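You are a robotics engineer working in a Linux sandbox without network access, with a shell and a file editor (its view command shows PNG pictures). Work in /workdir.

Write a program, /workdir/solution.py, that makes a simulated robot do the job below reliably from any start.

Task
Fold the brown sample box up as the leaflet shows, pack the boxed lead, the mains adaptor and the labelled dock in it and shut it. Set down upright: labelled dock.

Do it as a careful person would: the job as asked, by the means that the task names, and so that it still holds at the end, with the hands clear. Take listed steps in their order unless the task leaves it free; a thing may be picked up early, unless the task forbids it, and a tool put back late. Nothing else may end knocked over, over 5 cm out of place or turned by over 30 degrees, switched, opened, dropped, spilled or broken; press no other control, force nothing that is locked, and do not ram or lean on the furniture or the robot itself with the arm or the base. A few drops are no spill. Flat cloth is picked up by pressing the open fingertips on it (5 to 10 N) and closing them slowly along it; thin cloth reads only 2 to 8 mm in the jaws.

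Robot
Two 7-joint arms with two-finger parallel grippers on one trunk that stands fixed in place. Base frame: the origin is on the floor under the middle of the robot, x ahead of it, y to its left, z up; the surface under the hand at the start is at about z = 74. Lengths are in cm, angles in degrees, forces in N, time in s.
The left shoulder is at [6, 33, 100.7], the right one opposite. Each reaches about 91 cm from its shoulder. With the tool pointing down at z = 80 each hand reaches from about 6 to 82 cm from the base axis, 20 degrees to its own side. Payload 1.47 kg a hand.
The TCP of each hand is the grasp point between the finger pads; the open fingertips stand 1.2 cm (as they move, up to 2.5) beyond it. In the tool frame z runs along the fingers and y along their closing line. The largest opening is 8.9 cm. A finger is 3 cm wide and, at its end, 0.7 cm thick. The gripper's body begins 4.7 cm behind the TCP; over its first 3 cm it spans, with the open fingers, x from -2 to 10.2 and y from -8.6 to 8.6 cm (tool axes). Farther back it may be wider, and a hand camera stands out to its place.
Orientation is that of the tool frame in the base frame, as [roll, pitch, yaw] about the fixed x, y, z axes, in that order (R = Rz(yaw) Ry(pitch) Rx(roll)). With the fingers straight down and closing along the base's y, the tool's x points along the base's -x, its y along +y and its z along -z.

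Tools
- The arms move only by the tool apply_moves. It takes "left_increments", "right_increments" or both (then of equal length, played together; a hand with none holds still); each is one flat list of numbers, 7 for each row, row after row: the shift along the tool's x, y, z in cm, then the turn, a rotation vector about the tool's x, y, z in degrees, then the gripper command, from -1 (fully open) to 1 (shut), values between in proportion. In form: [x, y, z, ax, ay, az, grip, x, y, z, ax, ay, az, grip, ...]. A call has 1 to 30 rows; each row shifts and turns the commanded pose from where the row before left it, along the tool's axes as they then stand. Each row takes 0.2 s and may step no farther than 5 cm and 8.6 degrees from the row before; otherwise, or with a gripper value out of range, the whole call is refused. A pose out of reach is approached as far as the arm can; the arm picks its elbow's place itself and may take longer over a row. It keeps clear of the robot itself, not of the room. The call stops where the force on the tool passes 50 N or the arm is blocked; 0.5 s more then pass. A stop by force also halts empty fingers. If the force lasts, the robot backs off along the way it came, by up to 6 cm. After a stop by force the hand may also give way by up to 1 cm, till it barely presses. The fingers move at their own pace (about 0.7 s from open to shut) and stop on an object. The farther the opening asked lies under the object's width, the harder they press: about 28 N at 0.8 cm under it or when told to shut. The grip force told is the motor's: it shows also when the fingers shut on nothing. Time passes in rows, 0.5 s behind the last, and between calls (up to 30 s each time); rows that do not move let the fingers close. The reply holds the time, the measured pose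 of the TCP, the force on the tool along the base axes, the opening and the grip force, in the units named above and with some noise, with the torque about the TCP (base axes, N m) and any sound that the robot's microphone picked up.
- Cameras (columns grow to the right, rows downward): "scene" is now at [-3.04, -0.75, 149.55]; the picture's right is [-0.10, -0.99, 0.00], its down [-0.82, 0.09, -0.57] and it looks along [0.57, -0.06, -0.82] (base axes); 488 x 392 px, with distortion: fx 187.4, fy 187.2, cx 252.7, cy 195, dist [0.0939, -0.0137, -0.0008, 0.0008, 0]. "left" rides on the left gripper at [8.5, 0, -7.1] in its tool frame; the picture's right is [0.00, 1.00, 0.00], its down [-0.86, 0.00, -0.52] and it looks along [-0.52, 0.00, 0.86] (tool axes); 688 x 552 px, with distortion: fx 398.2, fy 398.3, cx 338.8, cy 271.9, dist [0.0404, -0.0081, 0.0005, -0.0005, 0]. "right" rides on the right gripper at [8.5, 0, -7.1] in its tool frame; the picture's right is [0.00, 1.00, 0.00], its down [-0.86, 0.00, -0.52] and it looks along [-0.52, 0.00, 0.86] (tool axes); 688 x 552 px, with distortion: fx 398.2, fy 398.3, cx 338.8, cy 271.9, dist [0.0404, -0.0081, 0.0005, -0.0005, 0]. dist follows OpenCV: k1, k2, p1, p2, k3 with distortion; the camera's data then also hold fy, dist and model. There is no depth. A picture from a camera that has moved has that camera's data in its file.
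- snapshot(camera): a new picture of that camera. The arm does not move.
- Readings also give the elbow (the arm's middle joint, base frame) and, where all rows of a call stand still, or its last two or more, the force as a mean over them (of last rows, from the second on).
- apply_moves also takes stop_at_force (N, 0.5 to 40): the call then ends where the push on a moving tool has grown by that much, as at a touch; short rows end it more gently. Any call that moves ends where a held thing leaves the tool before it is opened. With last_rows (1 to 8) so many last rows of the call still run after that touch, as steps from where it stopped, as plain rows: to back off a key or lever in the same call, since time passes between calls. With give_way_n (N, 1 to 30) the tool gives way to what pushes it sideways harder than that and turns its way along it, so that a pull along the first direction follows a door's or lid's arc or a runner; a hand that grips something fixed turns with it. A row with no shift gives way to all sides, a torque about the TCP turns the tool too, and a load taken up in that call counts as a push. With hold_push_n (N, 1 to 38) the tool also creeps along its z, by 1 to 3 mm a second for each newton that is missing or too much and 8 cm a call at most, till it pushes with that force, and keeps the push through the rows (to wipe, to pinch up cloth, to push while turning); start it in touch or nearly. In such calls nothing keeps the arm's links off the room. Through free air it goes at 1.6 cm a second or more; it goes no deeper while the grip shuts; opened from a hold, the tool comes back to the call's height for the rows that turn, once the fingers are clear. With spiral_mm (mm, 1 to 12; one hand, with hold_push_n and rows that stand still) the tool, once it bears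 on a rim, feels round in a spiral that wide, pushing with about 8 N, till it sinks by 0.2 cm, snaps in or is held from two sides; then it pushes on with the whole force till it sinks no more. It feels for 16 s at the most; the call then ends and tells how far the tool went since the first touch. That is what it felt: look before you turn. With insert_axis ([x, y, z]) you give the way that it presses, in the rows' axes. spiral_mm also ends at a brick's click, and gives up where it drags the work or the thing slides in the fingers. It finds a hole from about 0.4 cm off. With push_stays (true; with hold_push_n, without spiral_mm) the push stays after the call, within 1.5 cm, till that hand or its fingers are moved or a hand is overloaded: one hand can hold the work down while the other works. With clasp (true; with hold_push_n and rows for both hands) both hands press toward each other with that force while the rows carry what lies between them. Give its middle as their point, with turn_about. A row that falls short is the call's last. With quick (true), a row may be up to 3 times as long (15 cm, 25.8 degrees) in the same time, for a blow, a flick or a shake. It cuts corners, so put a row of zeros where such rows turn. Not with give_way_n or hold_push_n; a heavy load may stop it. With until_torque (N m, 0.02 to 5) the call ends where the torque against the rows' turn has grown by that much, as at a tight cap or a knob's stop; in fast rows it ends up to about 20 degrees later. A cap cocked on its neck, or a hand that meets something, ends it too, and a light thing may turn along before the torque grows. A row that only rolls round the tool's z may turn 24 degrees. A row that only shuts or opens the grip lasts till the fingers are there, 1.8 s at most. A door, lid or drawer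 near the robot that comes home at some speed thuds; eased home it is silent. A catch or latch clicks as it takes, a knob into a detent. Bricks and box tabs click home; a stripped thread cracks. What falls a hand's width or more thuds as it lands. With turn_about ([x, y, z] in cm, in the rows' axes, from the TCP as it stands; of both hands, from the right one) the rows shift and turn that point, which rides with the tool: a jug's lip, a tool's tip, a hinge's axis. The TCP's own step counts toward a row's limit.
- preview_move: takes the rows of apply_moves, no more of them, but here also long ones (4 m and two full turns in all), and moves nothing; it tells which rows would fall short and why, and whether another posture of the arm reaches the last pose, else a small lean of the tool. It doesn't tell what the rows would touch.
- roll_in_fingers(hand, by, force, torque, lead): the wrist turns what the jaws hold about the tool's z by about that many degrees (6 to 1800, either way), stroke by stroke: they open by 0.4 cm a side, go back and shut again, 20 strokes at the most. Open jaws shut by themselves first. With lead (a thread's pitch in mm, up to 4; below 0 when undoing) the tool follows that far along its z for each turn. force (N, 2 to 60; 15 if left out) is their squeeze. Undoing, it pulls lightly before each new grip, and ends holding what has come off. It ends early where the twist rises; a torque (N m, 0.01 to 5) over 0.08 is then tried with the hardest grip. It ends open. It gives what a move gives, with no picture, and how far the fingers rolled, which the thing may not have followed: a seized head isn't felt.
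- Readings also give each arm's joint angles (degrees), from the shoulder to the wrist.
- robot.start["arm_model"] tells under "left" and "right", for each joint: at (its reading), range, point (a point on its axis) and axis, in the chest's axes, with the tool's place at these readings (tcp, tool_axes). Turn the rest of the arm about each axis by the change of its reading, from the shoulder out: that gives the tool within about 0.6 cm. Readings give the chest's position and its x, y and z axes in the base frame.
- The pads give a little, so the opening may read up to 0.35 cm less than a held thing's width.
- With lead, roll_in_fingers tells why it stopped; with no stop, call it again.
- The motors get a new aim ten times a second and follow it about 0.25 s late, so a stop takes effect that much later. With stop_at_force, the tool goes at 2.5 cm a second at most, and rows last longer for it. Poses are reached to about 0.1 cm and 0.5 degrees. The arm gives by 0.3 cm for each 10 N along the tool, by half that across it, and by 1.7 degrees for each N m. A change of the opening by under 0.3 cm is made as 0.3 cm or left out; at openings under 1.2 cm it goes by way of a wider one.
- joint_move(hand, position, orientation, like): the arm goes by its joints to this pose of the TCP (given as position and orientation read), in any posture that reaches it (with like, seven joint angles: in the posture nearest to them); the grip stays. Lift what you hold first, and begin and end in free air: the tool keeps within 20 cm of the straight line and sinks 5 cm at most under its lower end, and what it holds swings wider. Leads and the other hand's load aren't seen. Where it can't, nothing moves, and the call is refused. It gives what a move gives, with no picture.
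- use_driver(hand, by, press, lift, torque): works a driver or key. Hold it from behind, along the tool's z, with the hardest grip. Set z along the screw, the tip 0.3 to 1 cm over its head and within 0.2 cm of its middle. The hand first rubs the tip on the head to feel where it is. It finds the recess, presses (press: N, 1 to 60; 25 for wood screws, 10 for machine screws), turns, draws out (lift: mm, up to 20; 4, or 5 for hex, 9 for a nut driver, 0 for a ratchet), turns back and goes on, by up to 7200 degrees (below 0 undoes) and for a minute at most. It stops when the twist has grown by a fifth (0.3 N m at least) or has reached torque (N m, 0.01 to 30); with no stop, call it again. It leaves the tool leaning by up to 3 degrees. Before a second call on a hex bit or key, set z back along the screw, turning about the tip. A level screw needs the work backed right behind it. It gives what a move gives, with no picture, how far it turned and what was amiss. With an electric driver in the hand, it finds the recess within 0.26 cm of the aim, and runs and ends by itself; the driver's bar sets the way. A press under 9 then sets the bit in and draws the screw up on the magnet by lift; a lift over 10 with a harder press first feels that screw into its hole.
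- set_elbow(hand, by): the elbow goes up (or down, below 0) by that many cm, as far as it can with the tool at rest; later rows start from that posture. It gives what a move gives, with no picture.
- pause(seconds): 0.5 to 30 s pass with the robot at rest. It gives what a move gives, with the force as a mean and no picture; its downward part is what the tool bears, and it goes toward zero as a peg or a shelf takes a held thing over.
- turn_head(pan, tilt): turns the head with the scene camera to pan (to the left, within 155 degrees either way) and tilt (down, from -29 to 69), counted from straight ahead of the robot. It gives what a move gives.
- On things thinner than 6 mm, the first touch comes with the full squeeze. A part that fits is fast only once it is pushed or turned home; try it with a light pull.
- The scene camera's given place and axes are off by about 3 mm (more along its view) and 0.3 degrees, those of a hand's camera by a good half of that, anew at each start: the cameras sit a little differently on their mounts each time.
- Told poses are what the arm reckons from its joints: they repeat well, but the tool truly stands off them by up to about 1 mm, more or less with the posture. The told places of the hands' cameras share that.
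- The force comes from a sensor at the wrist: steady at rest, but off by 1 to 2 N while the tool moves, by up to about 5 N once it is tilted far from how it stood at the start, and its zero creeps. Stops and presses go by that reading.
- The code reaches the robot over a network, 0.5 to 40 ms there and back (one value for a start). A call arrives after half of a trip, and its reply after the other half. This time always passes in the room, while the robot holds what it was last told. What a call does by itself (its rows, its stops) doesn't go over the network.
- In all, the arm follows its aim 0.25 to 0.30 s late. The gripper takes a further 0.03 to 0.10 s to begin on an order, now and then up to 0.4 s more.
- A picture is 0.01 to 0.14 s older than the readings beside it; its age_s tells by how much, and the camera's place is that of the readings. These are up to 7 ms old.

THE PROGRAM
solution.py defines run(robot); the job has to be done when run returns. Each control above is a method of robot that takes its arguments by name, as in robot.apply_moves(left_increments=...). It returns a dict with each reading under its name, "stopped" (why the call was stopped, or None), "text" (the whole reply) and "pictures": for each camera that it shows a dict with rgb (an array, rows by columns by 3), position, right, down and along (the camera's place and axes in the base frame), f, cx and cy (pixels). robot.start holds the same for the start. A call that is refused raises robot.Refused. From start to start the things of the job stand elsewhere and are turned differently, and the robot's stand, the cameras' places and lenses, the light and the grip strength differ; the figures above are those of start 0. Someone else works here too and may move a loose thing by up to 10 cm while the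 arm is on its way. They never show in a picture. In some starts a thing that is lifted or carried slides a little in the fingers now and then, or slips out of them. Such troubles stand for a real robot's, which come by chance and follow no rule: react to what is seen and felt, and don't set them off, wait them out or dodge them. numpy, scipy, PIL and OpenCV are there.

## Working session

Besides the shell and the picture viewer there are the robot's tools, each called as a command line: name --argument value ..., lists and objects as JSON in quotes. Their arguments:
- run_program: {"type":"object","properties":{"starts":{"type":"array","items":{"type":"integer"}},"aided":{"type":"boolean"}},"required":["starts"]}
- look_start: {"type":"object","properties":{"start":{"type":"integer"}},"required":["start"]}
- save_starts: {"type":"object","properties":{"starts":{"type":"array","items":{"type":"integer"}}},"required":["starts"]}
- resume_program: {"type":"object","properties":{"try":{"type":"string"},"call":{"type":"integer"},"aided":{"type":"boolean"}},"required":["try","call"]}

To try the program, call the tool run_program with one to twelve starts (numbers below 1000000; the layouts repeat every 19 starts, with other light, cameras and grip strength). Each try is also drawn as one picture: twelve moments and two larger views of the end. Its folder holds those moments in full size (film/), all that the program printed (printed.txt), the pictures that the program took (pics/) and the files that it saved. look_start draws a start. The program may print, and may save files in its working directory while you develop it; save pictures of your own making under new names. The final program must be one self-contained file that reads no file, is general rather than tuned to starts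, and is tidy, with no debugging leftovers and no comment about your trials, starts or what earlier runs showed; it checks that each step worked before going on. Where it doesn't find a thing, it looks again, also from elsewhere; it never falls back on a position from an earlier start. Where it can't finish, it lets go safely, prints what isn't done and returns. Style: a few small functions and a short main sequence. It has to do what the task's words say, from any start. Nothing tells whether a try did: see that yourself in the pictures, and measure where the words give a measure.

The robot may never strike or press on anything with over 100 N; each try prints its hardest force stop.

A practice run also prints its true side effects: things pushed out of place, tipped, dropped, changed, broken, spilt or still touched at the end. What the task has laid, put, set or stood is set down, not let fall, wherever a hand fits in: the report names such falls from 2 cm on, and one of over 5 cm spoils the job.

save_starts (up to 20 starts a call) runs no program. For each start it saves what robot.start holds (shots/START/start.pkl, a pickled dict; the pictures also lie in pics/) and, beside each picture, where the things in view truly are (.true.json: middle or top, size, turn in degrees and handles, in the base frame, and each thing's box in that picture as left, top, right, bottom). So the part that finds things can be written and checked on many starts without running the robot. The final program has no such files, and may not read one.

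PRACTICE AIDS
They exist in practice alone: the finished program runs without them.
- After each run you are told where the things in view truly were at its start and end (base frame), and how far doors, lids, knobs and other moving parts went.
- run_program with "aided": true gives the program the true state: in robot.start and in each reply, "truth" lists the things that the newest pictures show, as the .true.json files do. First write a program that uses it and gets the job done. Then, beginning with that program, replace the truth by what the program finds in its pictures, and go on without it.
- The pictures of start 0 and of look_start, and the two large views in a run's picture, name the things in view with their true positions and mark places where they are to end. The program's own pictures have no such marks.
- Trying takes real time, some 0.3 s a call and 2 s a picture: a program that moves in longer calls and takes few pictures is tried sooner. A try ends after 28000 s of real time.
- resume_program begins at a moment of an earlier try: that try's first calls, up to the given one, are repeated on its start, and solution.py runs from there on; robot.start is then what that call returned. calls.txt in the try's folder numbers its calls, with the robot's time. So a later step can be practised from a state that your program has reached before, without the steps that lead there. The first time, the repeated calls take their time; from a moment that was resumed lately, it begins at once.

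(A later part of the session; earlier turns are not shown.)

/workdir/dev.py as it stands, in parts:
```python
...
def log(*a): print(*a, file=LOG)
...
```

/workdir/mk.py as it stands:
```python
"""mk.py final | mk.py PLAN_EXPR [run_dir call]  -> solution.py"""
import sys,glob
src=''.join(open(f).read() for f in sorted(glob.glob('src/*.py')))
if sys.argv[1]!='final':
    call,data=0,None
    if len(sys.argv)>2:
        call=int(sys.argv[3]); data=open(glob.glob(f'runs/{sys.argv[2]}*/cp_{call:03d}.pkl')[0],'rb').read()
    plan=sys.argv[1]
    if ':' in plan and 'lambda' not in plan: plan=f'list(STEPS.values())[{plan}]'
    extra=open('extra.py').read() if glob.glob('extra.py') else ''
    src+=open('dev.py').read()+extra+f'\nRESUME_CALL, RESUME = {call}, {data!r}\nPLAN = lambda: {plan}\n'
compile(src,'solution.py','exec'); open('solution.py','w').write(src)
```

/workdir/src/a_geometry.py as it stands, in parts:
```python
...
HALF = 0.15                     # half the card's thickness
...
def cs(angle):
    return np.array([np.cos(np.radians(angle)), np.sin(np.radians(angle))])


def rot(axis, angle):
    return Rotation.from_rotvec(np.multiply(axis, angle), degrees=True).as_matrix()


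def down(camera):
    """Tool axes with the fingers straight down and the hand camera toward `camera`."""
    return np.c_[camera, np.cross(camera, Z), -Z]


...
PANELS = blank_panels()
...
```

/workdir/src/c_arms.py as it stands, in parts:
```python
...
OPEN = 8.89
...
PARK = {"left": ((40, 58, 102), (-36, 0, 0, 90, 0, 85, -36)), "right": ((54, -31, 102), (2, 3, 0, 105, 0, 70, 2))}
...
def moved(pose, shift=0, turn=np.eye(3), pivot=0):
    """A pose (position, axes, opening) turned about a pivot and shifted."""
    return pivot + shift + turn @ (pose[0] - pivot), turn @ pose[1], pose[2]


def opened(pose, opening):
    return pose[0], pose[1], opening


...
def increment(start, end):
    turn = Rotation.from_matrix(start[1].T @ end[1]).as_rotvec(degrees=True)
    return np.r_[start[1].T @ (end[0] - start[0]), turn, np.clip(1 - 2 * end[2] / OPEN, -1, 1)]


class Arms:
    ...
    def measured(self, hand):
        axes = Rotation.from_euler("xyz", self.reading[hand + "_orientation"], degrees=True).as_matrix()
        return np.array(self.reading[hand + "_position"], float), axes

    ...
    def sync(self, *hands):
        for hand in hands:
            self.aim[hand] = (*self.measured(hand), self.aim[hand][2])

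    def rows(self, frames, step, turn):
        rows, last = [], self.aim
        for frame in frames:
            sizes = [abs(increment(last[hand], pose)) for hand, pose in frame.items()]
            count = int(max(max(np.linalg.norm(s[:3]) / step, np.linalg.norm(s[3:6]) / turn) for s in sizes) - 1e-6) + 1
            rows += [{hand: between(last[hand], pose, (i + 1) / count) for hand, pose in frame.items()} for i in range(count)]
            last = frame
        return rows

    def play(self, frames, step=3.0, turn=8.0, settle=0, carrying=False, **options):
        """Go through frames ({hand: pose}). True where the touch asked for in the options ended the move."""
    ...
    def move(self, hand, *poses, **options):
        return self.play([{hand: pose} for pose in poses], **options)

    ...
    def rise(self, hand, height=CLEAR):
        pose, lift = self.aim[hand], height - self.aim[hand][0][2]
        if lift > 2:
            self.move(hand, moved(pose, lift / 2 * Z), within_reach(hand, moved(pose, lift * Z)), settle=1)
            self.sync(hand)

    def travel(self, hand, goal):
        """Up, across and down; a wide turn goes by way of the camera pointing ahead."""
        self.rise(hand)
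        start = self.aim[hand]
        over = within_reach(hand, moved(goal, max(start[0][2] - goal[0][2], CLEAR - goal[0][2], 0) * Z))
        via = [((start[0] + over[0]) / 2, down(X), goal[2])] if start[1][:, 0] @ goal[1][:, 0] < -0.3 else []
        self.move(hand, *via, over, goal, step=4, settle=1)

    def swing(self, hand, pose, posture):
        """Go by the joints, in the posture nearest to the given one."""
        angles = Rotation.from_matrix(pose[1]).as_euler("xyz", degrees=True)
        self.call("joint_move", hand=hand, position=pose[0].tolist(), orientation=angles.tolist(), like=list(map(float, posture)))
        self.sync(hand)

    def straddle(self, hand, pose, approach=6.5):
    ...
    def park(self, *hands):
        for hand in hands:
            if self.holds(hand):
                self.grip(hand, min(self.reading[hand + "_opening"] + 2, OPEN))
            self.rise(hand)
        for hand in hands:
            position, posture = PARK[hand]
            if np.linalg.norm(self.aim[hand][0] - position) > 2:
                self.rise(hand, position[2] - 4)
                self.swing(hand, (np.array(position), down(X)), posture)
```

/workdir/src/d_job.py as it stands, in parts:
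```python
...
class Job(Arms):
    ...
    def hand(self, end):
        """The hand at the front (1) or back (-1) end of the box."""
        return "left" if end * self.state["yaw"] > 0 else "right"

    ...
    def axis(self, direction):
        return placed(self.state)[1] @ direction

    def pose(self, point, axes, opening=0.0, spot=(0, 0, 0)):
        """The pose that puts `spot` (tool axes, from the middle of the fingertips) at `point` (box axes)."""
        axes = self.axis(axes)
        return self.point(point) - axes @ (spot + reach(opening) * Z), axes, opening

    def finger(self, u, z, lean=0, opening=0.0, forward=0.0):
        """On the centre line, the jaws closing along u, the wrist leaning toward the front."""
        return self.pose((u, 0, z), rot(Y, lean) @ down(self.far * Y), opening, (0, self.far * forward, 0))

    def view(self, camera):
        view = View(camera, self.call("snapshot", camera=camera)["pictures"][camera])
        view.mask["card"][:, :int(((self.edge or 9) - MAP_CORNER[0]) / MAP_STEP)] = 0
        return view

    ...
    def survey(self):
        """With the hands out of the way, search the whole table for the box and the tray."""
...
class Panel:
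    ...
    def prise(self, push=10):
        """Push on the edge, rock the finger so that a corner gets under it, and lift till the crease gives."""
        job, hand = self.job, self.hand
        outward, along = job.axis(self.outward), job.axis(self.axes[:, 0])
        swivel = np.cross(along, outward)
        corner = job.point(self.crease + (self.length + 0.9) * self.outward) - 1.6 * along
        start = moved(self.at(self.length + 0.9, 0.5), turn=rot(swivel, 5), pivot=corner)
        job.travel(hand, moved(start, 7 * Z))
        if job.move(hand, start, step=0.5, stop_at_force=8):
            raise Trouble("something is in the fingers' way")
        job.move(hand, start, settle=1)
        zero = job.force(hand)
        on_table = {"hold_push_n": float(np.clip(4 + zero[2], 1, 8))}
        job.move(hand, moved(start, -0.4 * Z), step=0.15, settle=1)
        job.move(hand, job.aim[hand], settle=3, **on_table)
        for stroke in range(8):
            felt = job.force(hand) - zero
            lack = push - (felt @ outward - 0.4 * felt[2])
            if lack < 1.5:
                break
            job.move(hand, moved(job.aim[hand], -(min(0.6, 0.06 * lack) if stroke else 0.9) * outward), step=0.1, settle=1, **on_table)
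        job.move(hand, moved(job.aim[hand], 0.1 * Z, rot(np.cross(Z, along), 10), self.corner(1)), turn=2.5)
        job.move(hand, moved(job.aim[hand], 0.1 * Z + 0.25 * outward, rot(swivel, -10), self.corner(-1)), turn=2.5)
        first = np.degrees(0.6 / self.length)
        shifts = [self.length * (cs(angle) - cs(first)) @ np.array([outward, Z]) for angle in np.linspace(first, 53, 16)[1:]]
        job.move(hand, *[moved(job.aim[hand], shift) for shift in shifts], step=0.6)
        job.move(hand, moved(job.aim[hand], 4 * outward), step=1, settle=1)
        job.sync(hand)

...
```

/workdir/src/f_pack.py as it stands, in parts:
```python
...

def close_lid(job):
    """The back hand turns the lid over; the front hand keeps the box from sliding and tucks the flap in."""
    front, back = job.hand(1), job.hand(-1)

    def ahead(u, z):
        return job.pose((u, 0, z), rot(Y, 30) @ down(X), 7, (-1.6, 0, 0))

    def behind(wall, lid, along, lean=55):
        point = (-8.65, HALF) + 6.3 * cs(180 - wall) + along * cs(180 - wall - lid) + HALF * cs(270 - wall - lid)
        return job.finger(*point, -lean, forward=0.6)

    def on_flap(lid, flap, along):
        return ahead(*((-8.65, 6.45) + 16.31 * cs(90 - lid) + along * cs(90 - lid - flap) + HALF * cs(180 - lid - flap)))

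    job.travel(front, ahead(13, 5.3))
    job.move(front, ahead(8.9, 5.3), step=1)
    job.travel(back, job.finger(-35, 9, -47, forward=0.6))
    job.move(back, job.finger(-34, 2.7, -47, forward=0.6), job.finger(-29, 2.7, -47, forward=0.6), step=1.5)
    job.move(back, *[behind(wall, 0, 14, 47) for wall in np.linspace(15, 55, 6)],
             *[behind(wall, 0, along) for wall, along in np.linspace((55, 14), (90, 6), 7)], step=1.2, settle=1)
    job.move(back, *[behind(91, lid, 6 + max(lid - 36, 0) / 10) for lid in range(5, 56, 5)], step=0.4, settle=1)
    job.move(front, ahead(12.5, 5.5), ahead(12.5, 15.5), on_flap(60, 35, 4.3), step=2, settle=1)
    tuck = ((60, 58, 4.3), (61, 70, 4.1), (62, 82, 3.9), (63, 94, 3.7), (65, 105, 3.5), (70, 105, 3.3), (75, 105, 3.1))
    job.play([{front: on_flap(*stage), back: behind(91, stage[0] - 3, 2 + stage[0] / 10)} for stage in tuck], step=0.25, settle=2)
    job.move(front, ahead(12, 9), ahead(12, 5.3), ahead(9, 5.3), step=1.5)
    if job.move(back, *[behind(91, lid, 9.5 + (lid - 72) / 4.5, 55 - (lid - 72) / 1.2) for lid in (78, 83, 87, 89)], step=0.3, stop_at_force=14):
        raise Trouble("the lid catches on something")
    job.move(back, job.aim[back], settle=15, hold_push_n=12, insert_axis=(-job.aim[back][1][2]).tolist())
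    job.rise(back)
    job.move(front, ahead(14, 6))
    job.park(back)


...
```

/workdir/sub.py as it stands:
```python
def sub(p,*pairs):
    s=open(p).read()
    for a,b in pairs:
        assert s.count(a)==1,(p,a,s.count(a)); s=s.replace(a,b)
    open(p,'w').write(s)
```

```bash
cd /workdir && grep -E "^## " runs/066_start98/log.txt | cut -c1-110; grep -E "^## " runs/066_start105/log.txt | cut -c1-110; grep -A8 "after joint_move right" runs/066_start98/log.txt | head -12 | cut -c1-200; sed -n 3p runs/066_start98/log.txt
```

```text
## measured after joint_move right dp [0.0, -0.06, -0.01] dr [-0.1, -0.0, 0.1]
##   paused right dp [0.0, 0.01, 0.01] dr [-0.1, 0.0, 0.0]
##   still rows right dp [0.0, 0.07, 0.02] dr [-0.0, -0.0, -0.1]
##   arrived right dp [0.03, 0.2, 0.09] dr [0.2, 0.1, 0.1]
##   paused right dp [0.07, 0.14, 0.06] dr [0.2, 0.1, -0.0]
##   back 25 right dp [0.03, -0.02, 0.04] dr [0.3, 0.1, -0.0]
## measured after joint_move left dp [0.03, 0.01, 0.04] dr [-0.2, -0.2, -0.0]
##   paused left dp [0.02, 0.01, 0.04] dr [-0.2, -0.2, -0.0]
##   still rows left dp [0.03, -0.02, -0.01] dr [-0.0, -0.0, -0.1]
##   arrived left dp [-0.13, -0.03, -0.23] dr [0.5, 0.2, -0.2]
##   paused left dp [-0.12, -0.01, -0.22] dr [0.5, 0.1, -0.1]
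##   back 25 left dp [-0.07, 0.03, -0.12] dr [0.5, 0.2, -0.1]
## requested after joint_move right dp [0.0, -0.01, 0.02] dr [0.1, 0.0, 0.1]
##   paused right dp [0.0, -0.01, 0.02] dr [0.1, 0.0, 0.1]
##   still rows right dp [0.0, -0.01, 0.02] dr [0.1, 0.0, 0.1]
##   arrived right dp [-0.06, 0.08, -0.05] dr [-0.2, -0.0, 0.1]
##   paused right dp [-0.04, 0.06, -0.04] dr [-0.2, -0.0, 0.1]
##   back 25 right dp [-0.1, -0.1, -0.04] dr [-0.2, 0.0, 0.0]
## requested after joint_move left dp [-0.02, -0.1, 0.02] dr [0.0, -0.0, -0.1]
##   paused left dp [-0.03, -0.1, 0.02] dr [0.0, -0.0, -0.1]
##   still rows left dp [-0.03, 0.02, 0.02] dr [-0.1, 0.0, -0.1]
##   arrived left dp [-0.06, -0.03, -0.05] dr [0.1, -0.0, -0.2]
##   paused left dp [-0.05, 0.02, -0.03] dr [0.0, -0.0, -0.2]
##   back 25 left dp [-0.11, 0.03, 0.05] dr [0.0, -0.0, -0.2]
##  DONE
##  t=61 calls=31 (50.0,22.0,0.0) err(2.4,5.2,-119.0) tilt 0/0
## measured after joint_move right dp [0.03, -0.02, 0.05] dr [-0.1, 0.0, -0.2]
##   paused right dp [0.0, -0.03, 0.02] dr [-0.1, 0.0, -0.2]
##   still rows right dp [-0.03, -0.01, -0.03] dr [0.0, 0.0, 0.0]
##   arrived right dp [-0.21, 0.01, 0.0] dr [0.1, 0.2, 0.3]
##   paused right dp [-0.21, 0.0, 0.01] dr [0.1, 0.1, 0.3]
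##   back 25 right dp [-0.14, -0.02, -0.04] dr [0.1, 0.0, 0.3]
## measured after joint_move left dp [0.01, -0.01, 0.02] dr [-0.0, -0.1, -0.2]
##   paused left dp [0.0, -0.01, 0.02] dr [-0.0, -0.1, -0.2]
##   still rows left dp [0.02, -0.04, 0.04] dr [-0.0, -0.1, -0.2]
##   arrived left dp [0.06, -0.05, 0.02] dr [0.0, 0.2, -0.2]
##   paused left dp [0.07, -0.01, 0.03] dr [0.0, 0.2, -0.1]
##   back 25 left dp [0.03, -0.04, 0.05] dr [-0.1, 0.0, -0.1]
## requested after joint_move right dp [-0.01, 0.01, -0.03] dr [0.1, 0.0, 0.0]
##   paused right dp [-0.01, 0.01, -0.02] dr [0.1, 0.0, 0.0]
##   still rows right dp [-0.01, 0.02, -0.02] dr [0.1, 0.0, 0.0]
##   arrived right dp [-0.12, 0.02, 0.01] dr [-0.1, -0.1, 0.1]
##   paused right dp [-0.08, -0.02, 0.02] dr [-0.1, -0.1, 0.1]
##   back 25 right dp [-0.04, -0.09, 0.01] dr [-0.1, -0.1, -0.0]
## requested after joint_move left dp [0.08, -0.07, -0.04] dr [0.0, 0.1, -0.0]
##   paused left dp [0.07, -0.06, -0.04] dr [0.0, 0.1, -0.0]
##   still rows left dp [-0.02, 0.05, -0.04] dr [0.0, 0.1, -0.0]
##   arrived left dp [-0.12, 0.01, -0.01] dr [0.0, 0.1, -0.1]
##   paused left dp [-0.03, -0.01, -0.02] dr [-0.0, 0.0, -0.1]
##   back 25 left dp [-0.11, 0.03, 0.02] dr [-0.1, 0.0, -0.1]
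##  DONE
##  t=59 calls=31 (50.0,22.0,0.0) err(-7.1,-4.3,110.0) tilt 0/0
## measured after joint_move right dp [0.0, -0.06, -0.01] dr [-0.1, -0.0, 0.1]
osition: [54.0, -31.06, 101.99]
right_orientation: [179.9, 0.0, 0.1]
right_force: [0.2, 0.0, 0.2]
right_torque: [-0.01, 0.04, 0.0]
right_opening: 8.88
right_finger_force: 0.0
right_joint angles: [10.0, 0.4, -7.7, 107.7, 0.0, 71.8, 2.3]
right_elbow: [11.5, -32.68, 130.0]
--
## requested after joint_move right dp [0.0, -0.01, 0.02] dr [0.1, 0.0, 0.1]

{'left_position': [45.54, 8.27, 100.79], 'left_orientation': [-180.0, 0.0, 180.0]}
```

```bash
cd /workdir && cat > ed.py <<'EOF'
from sub import sub
sub('src/c_arms.py',
('''    def rows(self, frames, step, turn):''','''    def correct(self, hand):
        """In free air, take over the measured place or axes where they are clearly off the aim."""
        aim, (position, axes) = self.aim[hand], self.measured(hand)
        shift, turn = np.linalg.norm(increment(aim, (position, axes, 0))[:6].reshape(2, 3), axis=1)
        self.aim[hand] = position if shift > 0.15 else aim[0], axes if turn > 0.45 else aim[1], aim[2]

    def rows(self, frames, step, turn):'''),
('''moved(pose, lift * Z)), settle=1)
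            self.sync(hand)''','''moved(pose, lift * Z)), settle=1)
            self.correct(hand)'''),
('''        self.move(hand, *via, over, goal, step=4, settle=1)
''','''        self.move(hand, *via, over, goal, step=4, settle=1)
        self.correct(hand)
'''),
('''like=list(map(float, posture)))
        self.sync(hand)''','''like=list(map(float, posture)))
        self.aim[hand] = (*pose[:2], self.aim[hand][2])
        self.correct(hand)'''),
('''(np.array(position), down(X))''','''(np.array(position, float), down(X))'''))
sub('src/d_job.py',('''step=1, settle=1)
        job.sync(hand)''','''step=1, settle=1)
        job.correct(hand)'''))
sub('src/f_pack.py',
('''    def on_flap(lid, flap, along):''','''    def on_lid(lid):
        """While no hand holds the box back, the finger keeps its place on the lid, or it would drag the box along."""
        return behind(91, lid, np.interp(lid, (30, 55, 80, 89), (6, 11, 11, 13.3)), np.interp(lid, (72, 89), (55, 41)))

    def on_flap(lid, flap, along):'''),
('''*[behind(91, lid, 6 + max(lid - 36, 0) / 10) for lid in range(5, 56, 5)]''','''*map(on_lid, range(5, 56, 5))'''),
('''(70, 105, 3.3), (75, 105, 3.1))
    job.play([{front: on_flap(*stage), back: behind(91, stage[0] - 3, 2 + stage[0] / 10)} for stage in tuck], step=0.25, settle=2)
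''','''(70, 105, 3.3), (75, 105, 2.8))
    frames = [{front: on_flap(*stage), back: on_lid(stage[0] - 3)} for stage in tuck]
    job.play([*frames, {**frames[-1], back: on_lid(78)}], step=0.25, settle=2)
'''),
('''*[behind(91, lid, 9.5 + (lid - 72) / 4.5, 55 - (lid - 72) / 1.2) for lid in (78, 83, 87, 89)]''','''*map(on_lid, (83, 87, 89))'''),
('''    job.rise(back)
    job.move(front, ahead(14, 6))
    job.park(back)
''','''    job.rise(back)
'''),
('''        close_lid(job)
''','''        try:
            close_lid(job)
        finally:
            job.move(job.hand(1), moved(job.aim[job.hand(1)], 6 * job.axis(X)))    # out from under the flap
        job.park(job.hand(-1))
'''))
EOF
python3 ed.py && cat > extra.py <<'EOF'

def probe(job):
    """the new tuck, from the moment of the failed try (box slid, back hand 0.6 behind)"""
    front, back = "left", "right"
    def ahead(u, z):
        return job.pose((u, 0, z), rot(Y, 30) @ down(X), 7, (-1.6, 0, 0))
    def behind(wall, lid, along, lean=55):
        point = (-8.65, HALF) + 6.3 * cs(180 - wall) + along * cs(180 - wall - lid) + HALF * cs(270 - wall - lid)
        return job.finger(*point, -lean, forward=0.6)
    def on_flap(lid, flap, along):
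        return ahead(*((-8.65, 6.45) + 16.31 * cs(90 - lid) + along * cs(90 - lid - flap) + HALF * cs(180 - lid - flap)))
    p, R = job.measured(front)
    M = R @ (rot(Y, 30) @ down(X)).T
    job.state.update(x=0, y=0, yaw=np.degrees(np.arctan2(M[1, 0], M[0, 0])))
    d = p - on_flap(60, 35, 4.3)[0]
    job.state.update(x=d[0], y=d[1])
    job.state.update({k: 90 for k in PANELS if k != "base"}); job.state.update(lid=58, flap=58)
    job.aim = {front: on_flap(60, 35, 4.3), back: behind(91, 55, 7.9)}
    job.view("scene"); log(job.robot.T["brown sample box"])
    tuck = ((60, 58, 4.3), (61, 70, 4.1), (62, 82, 3.9), (63, 94, 3.7), (65, 105, 3.5), (70, 105, 3.3), (75, 105, 3.1))
    job.play([{front: on_flap(*stage), back: behind(91, stage[0] - 3, 2 + stage[0] / 10)} for stage in tuck], step=0.25, settle=2)
    job.move(front, ahead(12, 9), ahead(12, 5.3), ahead(9, 5.3), step=1.5)
    job.move(back, *[behind(91, lid, 9.5 + (lid - 72) / 4.5, 55 - (lid - 72) / 1.2) for lid in (78, 83, 87, 89)], step=0.3, stop_at_force=14)
    job.move(front, moved(job.aim[front], 6 * job.axis(X)))
    job.postures = [{"base": 0, "back": back, "lid": lid, "flap": 87 if lid > 80 else 60} for back, lid in
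                    ((90, 91), (90, 75), (88, 58), (75, 45), (60, 30), (45, 20), (33, 0), (25, 0), (18, 0), (12, 0), (5, 0))]
    job.edge = 30
    job.survey()
    job.play([{hand: opened(job.aim[hand], OPEN) for hand in PARK}], settle=3)
EOF
python3 mk.py '[probe, shut]'
```

```text
(no output)
```

resume_program --try "runs/063_start98" --call 460 --aided true

```text
start 98: the program ran to its end; ended at 1154 s after 50 calls; force stops 0; side effects: none; picture: runs/067_start98/film.png
truly, at the start (base frame, cm): brown sample box middle [47.6, 16.8, 74.1], turned -151.0 degrees; boxed lead middle [41.6, -42.3, 75.4], turned 121.0 degrees; brown sample box inside top [47.7, 16.6, 74.3], turned -151.0 degrees; mains adaptor middle [48.8, -38.3, 75.7], turned 116.0 degrees; labelled dock middle [56.3, -34.3, 76.8], turned 123.0 degrees; brown sample box back wall middle [53.3, 6.4, 74.1], turned to -0.0 degrees (shut 90.0, open 0.0); brown sample box right back ear middle [40.5, 0.0, 74.1], turned to 0.0 degrees (shut 90.0, open 0.0); brown sample box right side middle [35.0, 9.9, 74.1], turned to 0.0 degrees (shut 90.0, open 0.0); brown sample box lid middle [58.8, -3.4, 74.1], turned to 0.0 degrees (shut 90.0, open 0.0); brown sample box right lid wing middle [47.5, -10.1, 74.1], turned to 0.0 degrees (shut 90.0, open 0.0); brown sample box front wall middle [41.8, 27.1, 74.1], turned to -0.0 degrees (shut 90.0, open 0.0); brown sample box right front ear middle [29.6, 19.7, 74.1], turned to -0.0 degrees (shut 90.0, open 0.0); brown sample box left back ear middle [65.5, 13.9, 74.1], turned to 0.0 degrees (shut 90.0, open 0.0); brown sample box left side middle [60.1, 23.7, 74.1], turned to 0.0 degrees (shut 90.0, open 0.0); brown sample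 box wall top middle [40.2, 30.2, 74.1], turned to -0.0 degrees (shut 90.0, open 0.0); brown sample box left lid wing middle [70.5, 2.6, 74.1], turned to 0.0 degrees (shut 90.0, open 0.0)
truly, at the end (base frame, cm): yellow tray middle [48.8, -38.4, 74.6], turned 118.0 degrees; brown sample box wall top middle [43.6, 30.7, 80.4], turned to 92.7 degrees (shut 90.0, open 0.0); brown sample box front wall middle [43.6, 31.0, 77.3], turned to 89.6 degrees (shut 90.0, open 0.0); brown sample box inner wall middle [43.6, 30.4, 77.3], turned to 87.6 degrees (shut 90.0, open 0.0); brown sample box lid flap middle [43.6, 29.9, 77.6], turned to 86.4 degrees (shut 90.0, open 0.0); brown sample box lid middle [43.6, 21.6, 80.4], turned to 92.5 degrees (shut 90.0, open 0.0); polishing cloth middle [84.4, -47.8, 76.2], its own corners [[84.2, -45.5, 74.3], [74.8, -48.6, 74.1], [86.6, -44.5, 79.1], [95.9, -49.1, 74.1]], 19% lying open; brown sample box right lid wing middle [32.9, 22.0, 77.9], turned to 89.5 degrees (shut 90.0, open 0.0); brown sample box right side middle [32.4, 22.4, 77.3], turned to 89.6 degrees (shut 90.0, open 0.0)
truly, parts that move: brown sample box back wall turns from 90 (shut) to 0 (open) degrees: -0 at the start, -0 to 90.4 on the way, 88 at the end; brown sample box right back ear turns from 90 (shut) to 0 (open) degrees: 0 at the start, 0 to 90.9 on the way, 89.6 at the end; brown sample box right side turns from 90 (shut) to 0 (open) degrees: 0 at the start, 0 to 89.6 on the way, 89.6 at the end; brown sample box lid turns from 90 (shut) to 0 (open) degrees: 0 at the start, 0 to 92.8 on the way, 92.5 at the end; brown sample box right lid wing turns from 90 (shut) to 0 (open) degrees: 0 at the start, 0 to 89.6 on the way, 89.5 at the end; brown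 sample box front wall turns from 90 (shut) to 0 (open) degrees: -0 at the start, -0 to 90.4 on the way, 89.6 at the end; brown sample box right front ear turns from 90 (shut) to 0 (open) degrees: -0 at the start, -0 to -0 on the way, -0 at the end; brown sample box left back ear turns from 90 (shut) to 0 (open) degrees: 0 at the start, 0 to 90.1 on the way, 89.4 at the end
DONE
t=1153 calls=50 (44.3,22.4,89.9) err(0.7,0.1,-0.1) tilt 0/0 fr=89/90 to=90/93 in=90/88 ba=89/88 li=91/92 fl=87/86 s+=90/90 w+=90/90 e++=90 e-+=90/90 s-=89/90 w-=91/91 e+-=90 e--=90/89
```

```bash
cd /workdir; ls; ls runs | tail -20; wc -l src/*.py; cat mk.py; cat extra.py
```

```text
cases.pkl
ct.py
dev.py
devlib.py
dry.py
ed.py
exp.py
extra.py
extra_probe.py.txt
extra_shirt.py.txt
it1.py
it2.py
it3.py
it4.py
it5.py
it6.py
it7.py
it8.py
k1.py
k2.py
k3.py
k4.py
k5.py
k6.py
k7.py
kin.py
kt.py
lg.sh
lib.py
mk.py
mk.sh
mon.py
old_solution_040.py
ops.py
pics
rf.py
rl.sh
runs
shots
sl.sh
solution.py
src
start0
sub.py
summ.py
t1.py
t2.py
t3.py
t4.py
t5.py
t6.py
t7.py
t8.py
t9.py
v.png
vt.py
063_start100
063_start101
063_start102
063_start103
063_start104
063_start95
063_start96
063_start97
063_start98
063_start99
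064_start105
064_start106
064_start107
064_start108
064_start109
064_start98
065_start98
066_start105
066_start98
067_start98
  100 src/a_geometry.py
  252 src/b_vision.py
  165 src/c_arms.py
  243 src/d_job.py
  201 src/e_steps.py
  189 src/f_pack.py
 1150 total
"""mk.py final | mk.py PLAN_EXPR [run_dir call]  -> solution.py"""
import sys,glob
src=''.join(open(f).read() for f in sorted(glob.glob('src/*.py')))
if sys.argv[1]!='final':
    call,data=0,None
    if len(sys.argv)>2:
        call=int(sys.argv[3]); data=open(glob.glob(f'runs/{sys.argv[2]}*/cp_{call:03d}.pkl')[0],'rb').read()
    plan=sys.argv[1]
    if ':' in plan and 'lambda' not in plan: plan=f'list(STEPS.values())[{plan}]'
    extra=open('extra.py').read() if glob.glob('extra.py') else ''
    src+=open('dev.py').read()+extra+f'\nRESUME_CALL, RESUME = {call}, {data!r}\nPLAN = lambda: {plan}\n'
compile(src,'solution.py','exec'); open('solution.py','w').write(src)

def probe(job):
    """the new tuck, from the moment of the failed try (box slid, back hand 0.6 behind)"""
    front, back = "left", "right"
    def ahead(u, z):
        return job.pose((u, 0, z), rot(Y, 30) @ down(X), 7, (-1.6, 0, 0))
    def behind(wall, lid, along, lean=55):
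        point = (-8.65, HALF) + 6.3 * cs(180 - wall) + along * cs(180 - wall - lid) + HALF * cs(270 - wall - lid)
        return job.finger(*point, -lean, forward=0.6)
    def on_flap(lid, flap, along):
        return ahead(*((-8.65, 6.45) + 16.31 * cs(90 - lid) + along * cs(90 - lid - flap) + HALF * cs(180 - lid - flap)))
    p, R = job.measured(front)
    M = R @ (rot(Y, 30) @ down(X)).T
    job.state.update(x=0, y=0, yaw=np.degrees(np.arctan2(M[1, 0], M[0, 0])))
    d = p - on_flap(60, 35, 4.3)[0]
    job.state.update(x=d[0], y=d[1])
    job.state.update({k: 90 for k in PANELS if k != "base"}); job.state.update(lid=58, flap=58)
    job.aim = {front: on_flap(60, 35, 4.3), back: behind(91, 55, 7.9)}
    job.view("scene"); log(job.robot.T["brown sample box"])
    tuck = ((60, 58, 4.3), (61, 70, 4.1), (62, 82, 3.9), (63, 94, 3.7), (65, 105, 3.5), (70, 105, 3.3), (75, 105, 3.1))
    job.play([{front: on_flap(*stage), back: behind(91, stage[0] - 3, 2 + stage[0] / 10)} for stage in tuck], step=0.25, settle=2)
    job.move(front, ahead(12, 9), ahead(12, 5.3), ahead(9, 5.3), step=1.5)
    job.move(back, *[behind(91, lid, 9.5 + (lid - 72) / 4.5, 55 - (lid - 72) / 1.2) for lid in (78, 83, 87, 89)], step=0.3, stop_at_force=14)
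    job.move(front, moved(job.aim[front], 6 * job.axis(X)))
    job.postures = [{"base": 0, "back": back, "lid": lid, "flap": 87 if lid > 80 else 60} for back, lid in
                    ((90, 91), (90, 75), (88, 58), (75, 45), (60, 30), (45, 20), (33, 0), (25, 0), (18, 0), (12, 0), (5, 0))]
    job.edge = 30
    job.survey()
    job.play([{hand: opened(job.aim[hand], OPEN) for hand in PARK}], settle=3)
```

```bash
cd /workdir; cat src/a_geometry.py src/b_vision.py
```

```text
"""Fold a flat mailer box, pack a lead, an adaptor and a dock in it and shut it.

Lengths are in cm, angles in degrees, forces in N. Box axes: the origin lies on the table
under the middle of the base, u points to the front wall, v along it and z up.
"""
import contextlib
import re

import cv2
import numpy as np
from scipy.spatial.transform import Rotation

TABLE = 74.0
X, Y, Z = np.eye(3)
HALF = 0.15                     # half the card's thickness
FLOOR = 0.35                    # height of the floors of the tray and of the box
# size: foot, top and height; squeeze: how far under its width it is gripped; place: u and the distance beyond the box's middle
ITEMS = {
    "boxed lead": dict(colour="blue", size=((7.7, 4.5), (7.7, 4.5), 2.0), width=4.6, squeeze=0.5, place=(0.0, 3.9)),
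    "mains adaptor": dict(colour="white", size=((3.9, 3.2), (4.3, 3.5), 2.6), width=3.8, squeeze=1.2, place=(3.6, -3.8)),
    "labelled dock": dict(colour="black", size=((6.3, 4.0), (5.5, 2.5), 4.8), width=4.3, squeeze=1.2, place=(-3.3, -3.8)),
}


class Trouble(Exception):
    """A step did not work."""


# ---------------------------------------------------------------- geometry

def cs(angle):
    return np.array([np.cos(np.radians(angle)), np.sin(np.radians(angle))])


def rot(axis, angle):
    return Rotation.from_rotvec(np.multiply(axis, angle), degrees=True).as_matrix()


def down(camera):
    """Tool axes with the fingers straight down and the hand camera toward `camera`."""
    return np.c_[camera, np.cross(camera, Z), -Z]


def wrap(angle):
    return (angle + 180) % 360 - 180


def mirrored(half):
    return half + [(u, -v) for u, v in half[::-1]]


def blank_panels():
    """name: (parent, point on its crease, outward direction, outline), all as the card lies flat."""
    panels = {
        "base": (None, (-8.65, 0), X, mirrored([(-8.65, 11.15), (8.65, 11.15)])),
        "front": ("base", (8.65, 0), X, mirrored([(8.65, 11.3), (14.95, 11.3)])),
        "top": ("front", (14.95, 0), X, mirrored([(14.95, 10.9), (15.68, 10.9)])),
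        "inner": ("top", (15.68, 0), X, mirrored([(15.68, 10.9), (21.8, 10.6), (21.8, 7.7), (22.05, 7.6),
                                                  (22.05, 4.6), (21.8, 4.5)])),
        "back": ("base", (-8.65, 0), -X, mirrored([(-8.65, 11.2), (-14.95, 11.2)])),
        "lid": ("back", (-14.95, 0), -X, mirrored([(-14.95, 10.7), (-31.26, 10.7)])),
        "flap": ("lid", (-31.26, 0), -X, mirrored([(-31.26, 10.2), (-36.7, 9.1)])),
    }
    wing = [(0.7, 0), (0.95, 1.15), (1.65, 2.3), (3.0, 3.4), (6.7, 5.55), (13.55, 5.55), (15.6, 0)]
    ear = [(8.32, 11.45), (14.3, 11.45), (14.3, 16.25), (12.35, 17.3), (8.32, 17.3)]
    for s in (1, -1):
        side = [(-8.32, 11.15), (8.32, 11.15), (8.32, 17.5), (-8.32, 17.5)]
        panels["side", s] = ("base", (0, s * 11.15), s * Y, [(u, s * v) for u, v in side])
        panels["wing", s] = ("lid", (0, s * 10.7), s * Y, [(-14.95 - a, s * (10.7 + d)) for a, d in wing])
        for e in (1, -1):
            panels["ear", e, s] = (("side", s), (e * 8.32, 0), e * X, [(e * u, s * v) for u, v in ear])
    return panels


PANELS = blank_panels()


def placed(state):
    """The origin and the axes of the thing that `state` describes."""
    return np.array([state["x"], state["y"], TABLE]), rot(Z, state["yaw"])


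def box_solids(state):
    """Each panel as a slab: the corners of its two faces, in the base frame."""
    frames, solids = {None: placed(state)}, []
    for name, (parent, crease, outward, outline) in PANELS.items():
        origin, axes = frames[parent]
        pivot, bend = np.array([*crease, HALF]), rot(np.cross(outward, Z), state[name])
        origin, axes = frames[name] = origin + axes @ (pivot - bend @ pivot), axes @ bend
        solids.append(origin + np.array([[(u, v, z) for u, v in outline] for z in (0, 2 * HALF)]) @ axes.T)
    return solids


def item_solids(state):
    """An item as one block, from the length and width of its foot and top and its height."""
    origin, axes = placed(state)
    foot, top, height = state["size"]
    corners = np.array([(1, 1), (1, -1), (-1, -1), (-1, 1)]) / 2
    faces = [np.c_[corners * foot, [FLOOR] * 4], np.c_[corners * top, [FLOOR + height] * 4]]
    return [origin + np.array(faces) @ axes.T]

# ---------------------------------------------------------------- vision

MAP_CORNER, MAP_STEP, MAP_SIZE = np.array([8.0, -62.0]), 0.125, (740, 1140)
MOUNT_ERROR = {"scene": (0.3,) * 3 + (0.3,) * 3, "left": (0.2,) * 3 + (0.2,) * 3, "right": (0.2,) * 3 + (0.2,) * 3}


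def colour_classes(rgb, mat_pixels):
    """Masks by colour, judged against the blue mat so that light and colour cast drop out."""
    r, g, b = np.log(rgb + 4).transpose(2, 0, 1)
    mat_r, mat_g, mat_b = np.log(np.median(mat_pixels, axis=0) + 4)
    warm, green = r - b - (mat_r - mat_b), g - (r + b) / 2 - (mat_g - (mat_r + mat_b) / 2)
    level = np.log(rgb.max(2) + 4) - mat_b
    return {"mat": warm < 0.35,
            "card": (warm > 1.08) & (warm < 1.8) & (abs(green + 0.04) < 0.15),
            "yellow": (warm > 1.0) & (green > 0.1),
            "cool": warm < 1.08,
            "blue": warm < 0.8,
            "teal": (warm < 0.75) & (level > -0.45) & (cv2.GaussianBlur(green + 0.17 * warm, (0, 0), 1.5) > 0.035),
            "white": (abs(warm - 0.9) < 0.17) & (level > -0.2),
            "dim": level < -0.55,
            "black": (warm > 0.55) & (level < -0.7)}


def tidied(mask, line, gap):
    """The mask without lines and gaps under these widths, in pixels."""
    disc = lambda size: cv2.getStructuringElement(cv2.MORPH_ELLIPSE, (size, size))
    return cv2.morphologyEx(cv2.morphologyEx(np.uint8(mask), cv2.MORPH_OPEN, disc(line)), cv2.MORPH_CLOSE, disc(gap))


def patches(mask, least, most):
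    """The connected parts of a mask with an area between these, in square cm."""
    count, labels, boxes, _ = cv2.connectedComponentsWithStats(np.uint8(mask), connectivity=4)
    return [labels == i for i in range(1, count) if least < boxes[i, 4] * MAP_STEP ** 2 < most]


def hull(mask):
    corners = cv2.findNonZero(np.uint8(mask))
    canvas = np.zeros(mask.shape, np.uint8)
    return (canvas if corners is None else cv2.fillConvexPoly(canvas, cv2.convexHull(corners), 1)) > 0


class View:
    """A picture laid flat on the table, where every outline is a shadow cast from the camera."""

    def __init__(self, camera, picture):
        self.camera, self.eye = camera, np.array(picture["position"], float)
        self.axes = np.array([picture[k] for k in ("right", "down", "along")], float)
        self.f = picture["f"]
        lens = np.array([[self.f, 0, picture["cx"]], [0, picture.get("fy", self.f), picture["cy"]], [0, 0, 1]])
        rgb = np.ascontiguousarray(picture["rgb"], np.float32)
        rgb = cv2.undistort(cv2.GaussianBlur(rgb, (0, 0), 0.7), lens, np.array(picture.get("dist", [0.0] * 5), float))
        to_camera = self.axes @ np.c_[MAP_STEP * X, MAP_STEP * Y, np.array([*MAP_CORNER, TABLE]) - self.eye]
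        self.rgb = cv2.warpPerspective(rgb, lens @ to_camera, MAP_SIZE, flags=cv2.INTER_LINEAR | cv2.WARP_INVERSE_MAP)
        rows, columns = np.ogrid[:MAP_SIZE[1], :MAP_SIZE[0]]
        seen = (to_camera[2, 0] * columns + to_camera[2, 1] * rows + to_camera[2, 2] > 5) & (self.rgb.max(2) > 12)
        blue = rgb[rgb[..., 2] > 1.5 * rgb[..., 0] + 6]
        classes = colour_classes(self.rgb, blue if len(blue) > 200 else [(55, 90, 120)])
        self.mask = {name: (mask & seen).astype(np.float32) for name, mask in classes.items()}
        self.warmth = self.rgb[..., 0] - self.rgb[..., 2]

    def shadow(self, points, state):
        """Map pixels of points, allowing for how the camera really sits on its mount."""
        error = np.array([state[self.camera, i] for i in range(6)]).reshape(2, 3) @ self.axes
        rays = (points - self.eye - error[0]) @ rot(error[1], 1)
        drop = np.maximum(-rays[..., 2:], 1.0)
        return (self.eye[:2] + rays[..., :2] * (self.eye[2] - TABLE) / drop - MAP_CORNER) / MAP_STEP

    def silhouette(self, solids, state):
        canvas = np.zeros(MAP_SIZE[::-1], np.uint8)
        for solid in solids:
            faces = np.round(16 * self.shadow(solid, state)).astype(np.int32)
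            rims = np.stack([faces[0], np.roll(faces[0], 1, 0), np.roll(faces[1], 1, 0), faces[1]], 1)
            for polygon in (*faces, *rims):
                cv2.fillPoly(canvas, [polygon], 1, shift=4)
        return canvas

    def evidence(self):
        return self.mask["card"] - self.mask["mat"]


def sample(image, pixels):
    pixels = pixels.astype(np.float32)
    return cv2.remap(image, pixels[..., 0], pixels[..., 1], cv2.INTER_LINEAR)


def edge_segments(solids):
    return np.concatenate([np.stack([face, np.roll(face, 1, 0)], 1) for solid in solids for face in solid])


def outline_points(view, solids, state):
    """Points on the model's outline: their segment, their place along it, their pixel and the outward normal."""
    segments = edge_segments(solids)
    counts = np.round(np.linalg.norm(segments[:, 1] - segments[:, 0], axis=1) / 0.8).astype(int)
    index = np.repeat(np.arange(len(counts)), counts)
    share = np.concatenate([(np.arange(n) + 0.5) / max(n, 1) for n in counts])[:, None]
    start, step = segments[index, 0], segments[index, 1] - segments[index, 0]
    pixel = view.shadow(start + share * step, state)
    tangent = view.shadow(start + (share + 0.01) * step, state) - pixel
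    normal = tangent[:, ::-1] * (1, -1) / (np.linalg.norm(tangent, axis=1, keepdims=True) + 1e-9)
    cover = sample(view.silhouette(solids, state).astype(np.float32),
                   pixel[:, None] + np.array([-5, -1.2, 1.2, 5])[:, None] * normal[:, None])
    drop = (cover[:, :2] - cover[:, 2:]).sum(1)
    keep = abs(drop) > 1.6
    return index[keep], share[keep], pixel[keep], (normal * np.sign(drop)[:, None])[keep]


def edge_offsets(view, pixel, normal, span):
    """How many pixels along each normal the card gives way to the mat; nan where it doesn't."""
    gap = int(np.ceil(2.2 * (view.eye[2] - TABLE) / view.f / MAP_STEP))
    steps = np.arange(-span - gap - 3, span + gap + 4)
    line = pixel[:, None] + steps[:, None] * normal[:, None]
    card, mat, warmth = (sample(image, line) for image in (view.mask["card"], view.mask["mat"], view.warmth))
    centres, band = np.flatnonzero(abs(steps) <= span), np.arange(gap + 1, gap + 4)
    clear = np.minimum(card[:, centres[:, None] - band].mean(2), mat[:, centres[:, None] + band].mean(2))
    slope = warmth[:, centres - 1] - warmth[:, centres + 1]
    best = centres[np.argmax((clear > 0.7) * slope, axis=1)]
    rows = np.arange(len(pixel))
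    window = warmth[rows[:, None], best[:, None] + np.arange(-gap - 2, gap + 3)]
    inside = (window - window[:, -1:]) / np.maximum(window[:, :1] - window[:, -1:], 1)
    offsets = steps[best] + np.clip(inside, 0, 1).sum(1) - gap - 2.5
    return np.where(clear[rows, best - centres[0]] > 0.7, offsets, np.nan)


def refine(views, state, spread):
    """Fit the entries of `state` named in `spread` to the card's edges. Gives the length of edge that fits."""
    keys, sigma = list(spread), np.array(list(spread.values()), float)
    prior = np.array([state[k] for k in keys])
    for span in (14, 10, 6, 4, 3, 3):
        solids = box_solids(state)
        nudged = [{**state, k: state[k] + 0.02} for k in keys]
        models = [edge_segments(box_solids(s)) for s in nudged]
        slopes, misses, fitted = [np.diag(1 / sigma)], [(prior - [state[k] for k in keys]) / sigma], 0
        for view in views:
            index, share, pixel, normal = outline_points(view, solids, state)
            if not len(index):
                continue
            offset = edge_offsets(view, pixel, normal, span)
            moved = [view.shadow(m[index, 0] * (1 - share) + m[index, 1] * share, s) for m, s in zip(models, nudged)]
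            slope = np.einsum("kij,ij->ik", np.array(moved) - pixel, normal) / 0.02
            distance = np.hypot(np.linalg.norm(pixel * MAP_STEP + MAP_CORNER - view.eye[:2], axis=1), view.eye[2] - TABLE)
            weight = 1 / (1 + (2 * offset / span) ** 2) / (1 + 2 * distance / view.f / MAP_STEP)
            found = ~np.isnan(offset)
            slopes.append((slope * weight[:, None])[found])
            misses.append((offset * weight)[found])
            fitted += 0.8 * np.sum(abs(offset[found]) < 2)
        change = np.linalg.lstsq(np.vstack(slopes), np.concatenate(misses), rcond=None)[0]
        for key, step in zip(keys, change):
            state[key] += step
    return fitted


def search_pose(view, evidence, model, state, turns, scale=0.25):
    """Search the whole table for the model's silhouette. Gives the share of it that the evidence bears out."""
    shrink = lambda image: cv2.resize(image, None, fx=scale, fy=scale, interpolation=cv2.INTER_AREA)
    margin, best = 40, (-np.inf,)
    evidence = cv2.copyMakeBorder(shrink(evidence), *[margin] * 4, cv2.BORDER_CONSTANT)
    for yaw in state["yaw"] + np.array(turns):
        shape = view.silhouette(model({**state, "yaw": yaw}), state)
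        halo = cv2.dilate(shape, np.ones((23, 23), np.uint8))
        left, top, width, height = cv2.boundingRect(halo)
        if min(width, height) < 24:
            return 0
        template = shrink((2 * shape.astype(np.float32) - halo)[top:top + height, left:left + width])
        _, score, _, at = cv2.minMaxLoc(cv2.matchTemplate(evidence, template, cv2.TM_CCORR))
        shift = ((np.array(at) - margin) / scale - (left, top)) * MAP_STEP
        best = max(best, (score / scale ** 2 / shape.sum(), yaw, *shift))
    state.update(x=state["x"] + best[2], y=state["y"] + best[3], yaw=wrap(best[1]))
    return best[0]


def search_box(view, state, postures, turns):
    """The place and the posture in which the box best matches a view."""
    def search(posture):
        found = {**state, **posture}
        search_pose(view, evidence, box_solids, found, turns)
        return search_pose(view, evidence, box_solids, found, range(-6, 7, 2)) * view.silhouette(box_solids(found), found).sum(), found
    evidence = view.evidence()
    return max(map(search, postures or [{}]), key=lambda result: result[0])[1]


def fit_box(views, state, doubts, free=()):
    """Change over to crease angles from each list in `doubts` where they match clearly better, and refine."""
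    evidence = [view.evidence() for view in views]

    def score(shape):
        solids = box_solids({**state, **shape})
        return sum(e[v.silhouette(solids, state) > 0].sum() for v, e in zip(views, evidence))
    for shapes in doubts:
        state.update(max([{}, *shapes], key=lambda shape: score(shape) - 150 * bool(shape)))
    spread = {"x": 2, "y": 2, "yaw": 5, **{name: 6 for name in PANELS if state[name]}, **dict(free)}
    fitted, missing = refine(views, state, spread), 0
    for view in views:
        _, _, pixel, normal = outline_points(view, box_solids(state), state)
        if len(pixel):
            missing += 0.8 * sample(view.mask["mat"], (pixel - 6 * normal)[None]).sum()
    return fitted > 30 and missing < 0.12 * fitted


def loose_patches(view, state, without):
    """The outlines of things on the table or the box that are neither mat nor tray nor card, nor mainly of the colour `without`."""
    mask = {name: image > 0 for name, image in view.mask.items()}
    union = lambda parts: np.any([*parts, np.zeros_like(mask["mat"])], axis=0)
    tray = union(map(hull, patches(tidied(mask["yellow"], 3, 9), 40, np.inf)))
    open_mat = union(patches(mask["mat"] & ~tray, 70, np.inf))
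    loose = tidied((mask["cool"] | mask["dim"] & tray) & (~open_mat | mask["teal"]), 3, 9)
    loose[tidied(tidied(mask[without] & loose, 1, 7), 21, 1) > 0] = 0
    table = hull(tidied(open_mat | tray, 25, 1) | view.silhouette(box_solids(state), state))
    return [loose & cv2.dilate(np.uint8(patch), np.ones((7, 7))) > 0
            for patch in patches(tidied(loose, 15, 1), 9, 110) if table[patch].mean() > 0.9]


def fit_item(view, state, item):
    """Where the item best matches a patch of its colour, and how well (0 to 1)."""
    best = item, 0
    for patch in loose_patches(view, state, "white" if item["colour"] == "black" else "black"):
        if view.mask[item["colour"]][patch].mean() > 0.45:
            found = {**state, **item}
            for turns, scale in ((range(0, 180, 30), 0.25), (range(0, 180, 9), 0.5), (range(-6, 7, 2), 1)):
                search_pose(view, patch.astype(np.float32), item_solids, found, turns, scale)
            shape = view.silhouette(item_solids(found), found) > 0
            best = max(best, (found, (shape & patch).sum() / (shape | patch).sum()), key=lambda result: result[1])
    return best


def cloth_reach(view, state):
    """The u up to which a cloth covers an end of the blank; None if it is bare."""
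    covered = tidied(view.silhouette(box_solids(state), state) * (view.mask["cool"] > view.mask["mat"]), 27, 1)
    covered[:, :int((40 - MAP_CORNER[0]) / MAP_STEP)] = 0
    if covered.sum() * MAP_STEP ** 2 < 15:
        return None
    places = np.argwhere(covered)[:, ::-1] * MAP_STEP + MAP_CORNER
    return min((places - (state["x"], state["y"])) @ cs(state["yaw"]), key=abs)


def table_marks(view):
    """The x of the table's near edge, the tray's middle and the y of its left end."""
    mat_columns = np.flatnonzero(view.mask["mat"].mean(0) > 0.25)
    if not len(mat_columns):
        return None
    yellow = view.mask["yellow"][:, mat_columns[0]:mat_columns[0] + int(44 / MAP_STEP)]
    count, _, boxes, middles = cv2.connectedComponentsWithStats(tidied(yellow, 5, 45))
    if count < 2 or boxes[1:, 4].max() * MAP_STEP ** 2 < 80:
        return None
    tray = 1 + np.argmax(boxes[1:, 4])
    edge = MAP_CORNER[0] + mat_columns[0] * MAP_STEP
    return edge, middles[tray] * MAP_STEP + (edge, MAP_CORNER[1]), MAP_CORNER[1] + (boxes[tray, 1] + boxes[tray, 3]) * MAP_STEP


def new_state():
    state = dict.fromkeys([*PANELS, *((camera, i) for camera in MOUNT_ERROR for i in range(6))], 0.0)
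    return {**state, "x": 50.0, "y": 22.0, "yaw": 0.0}
```

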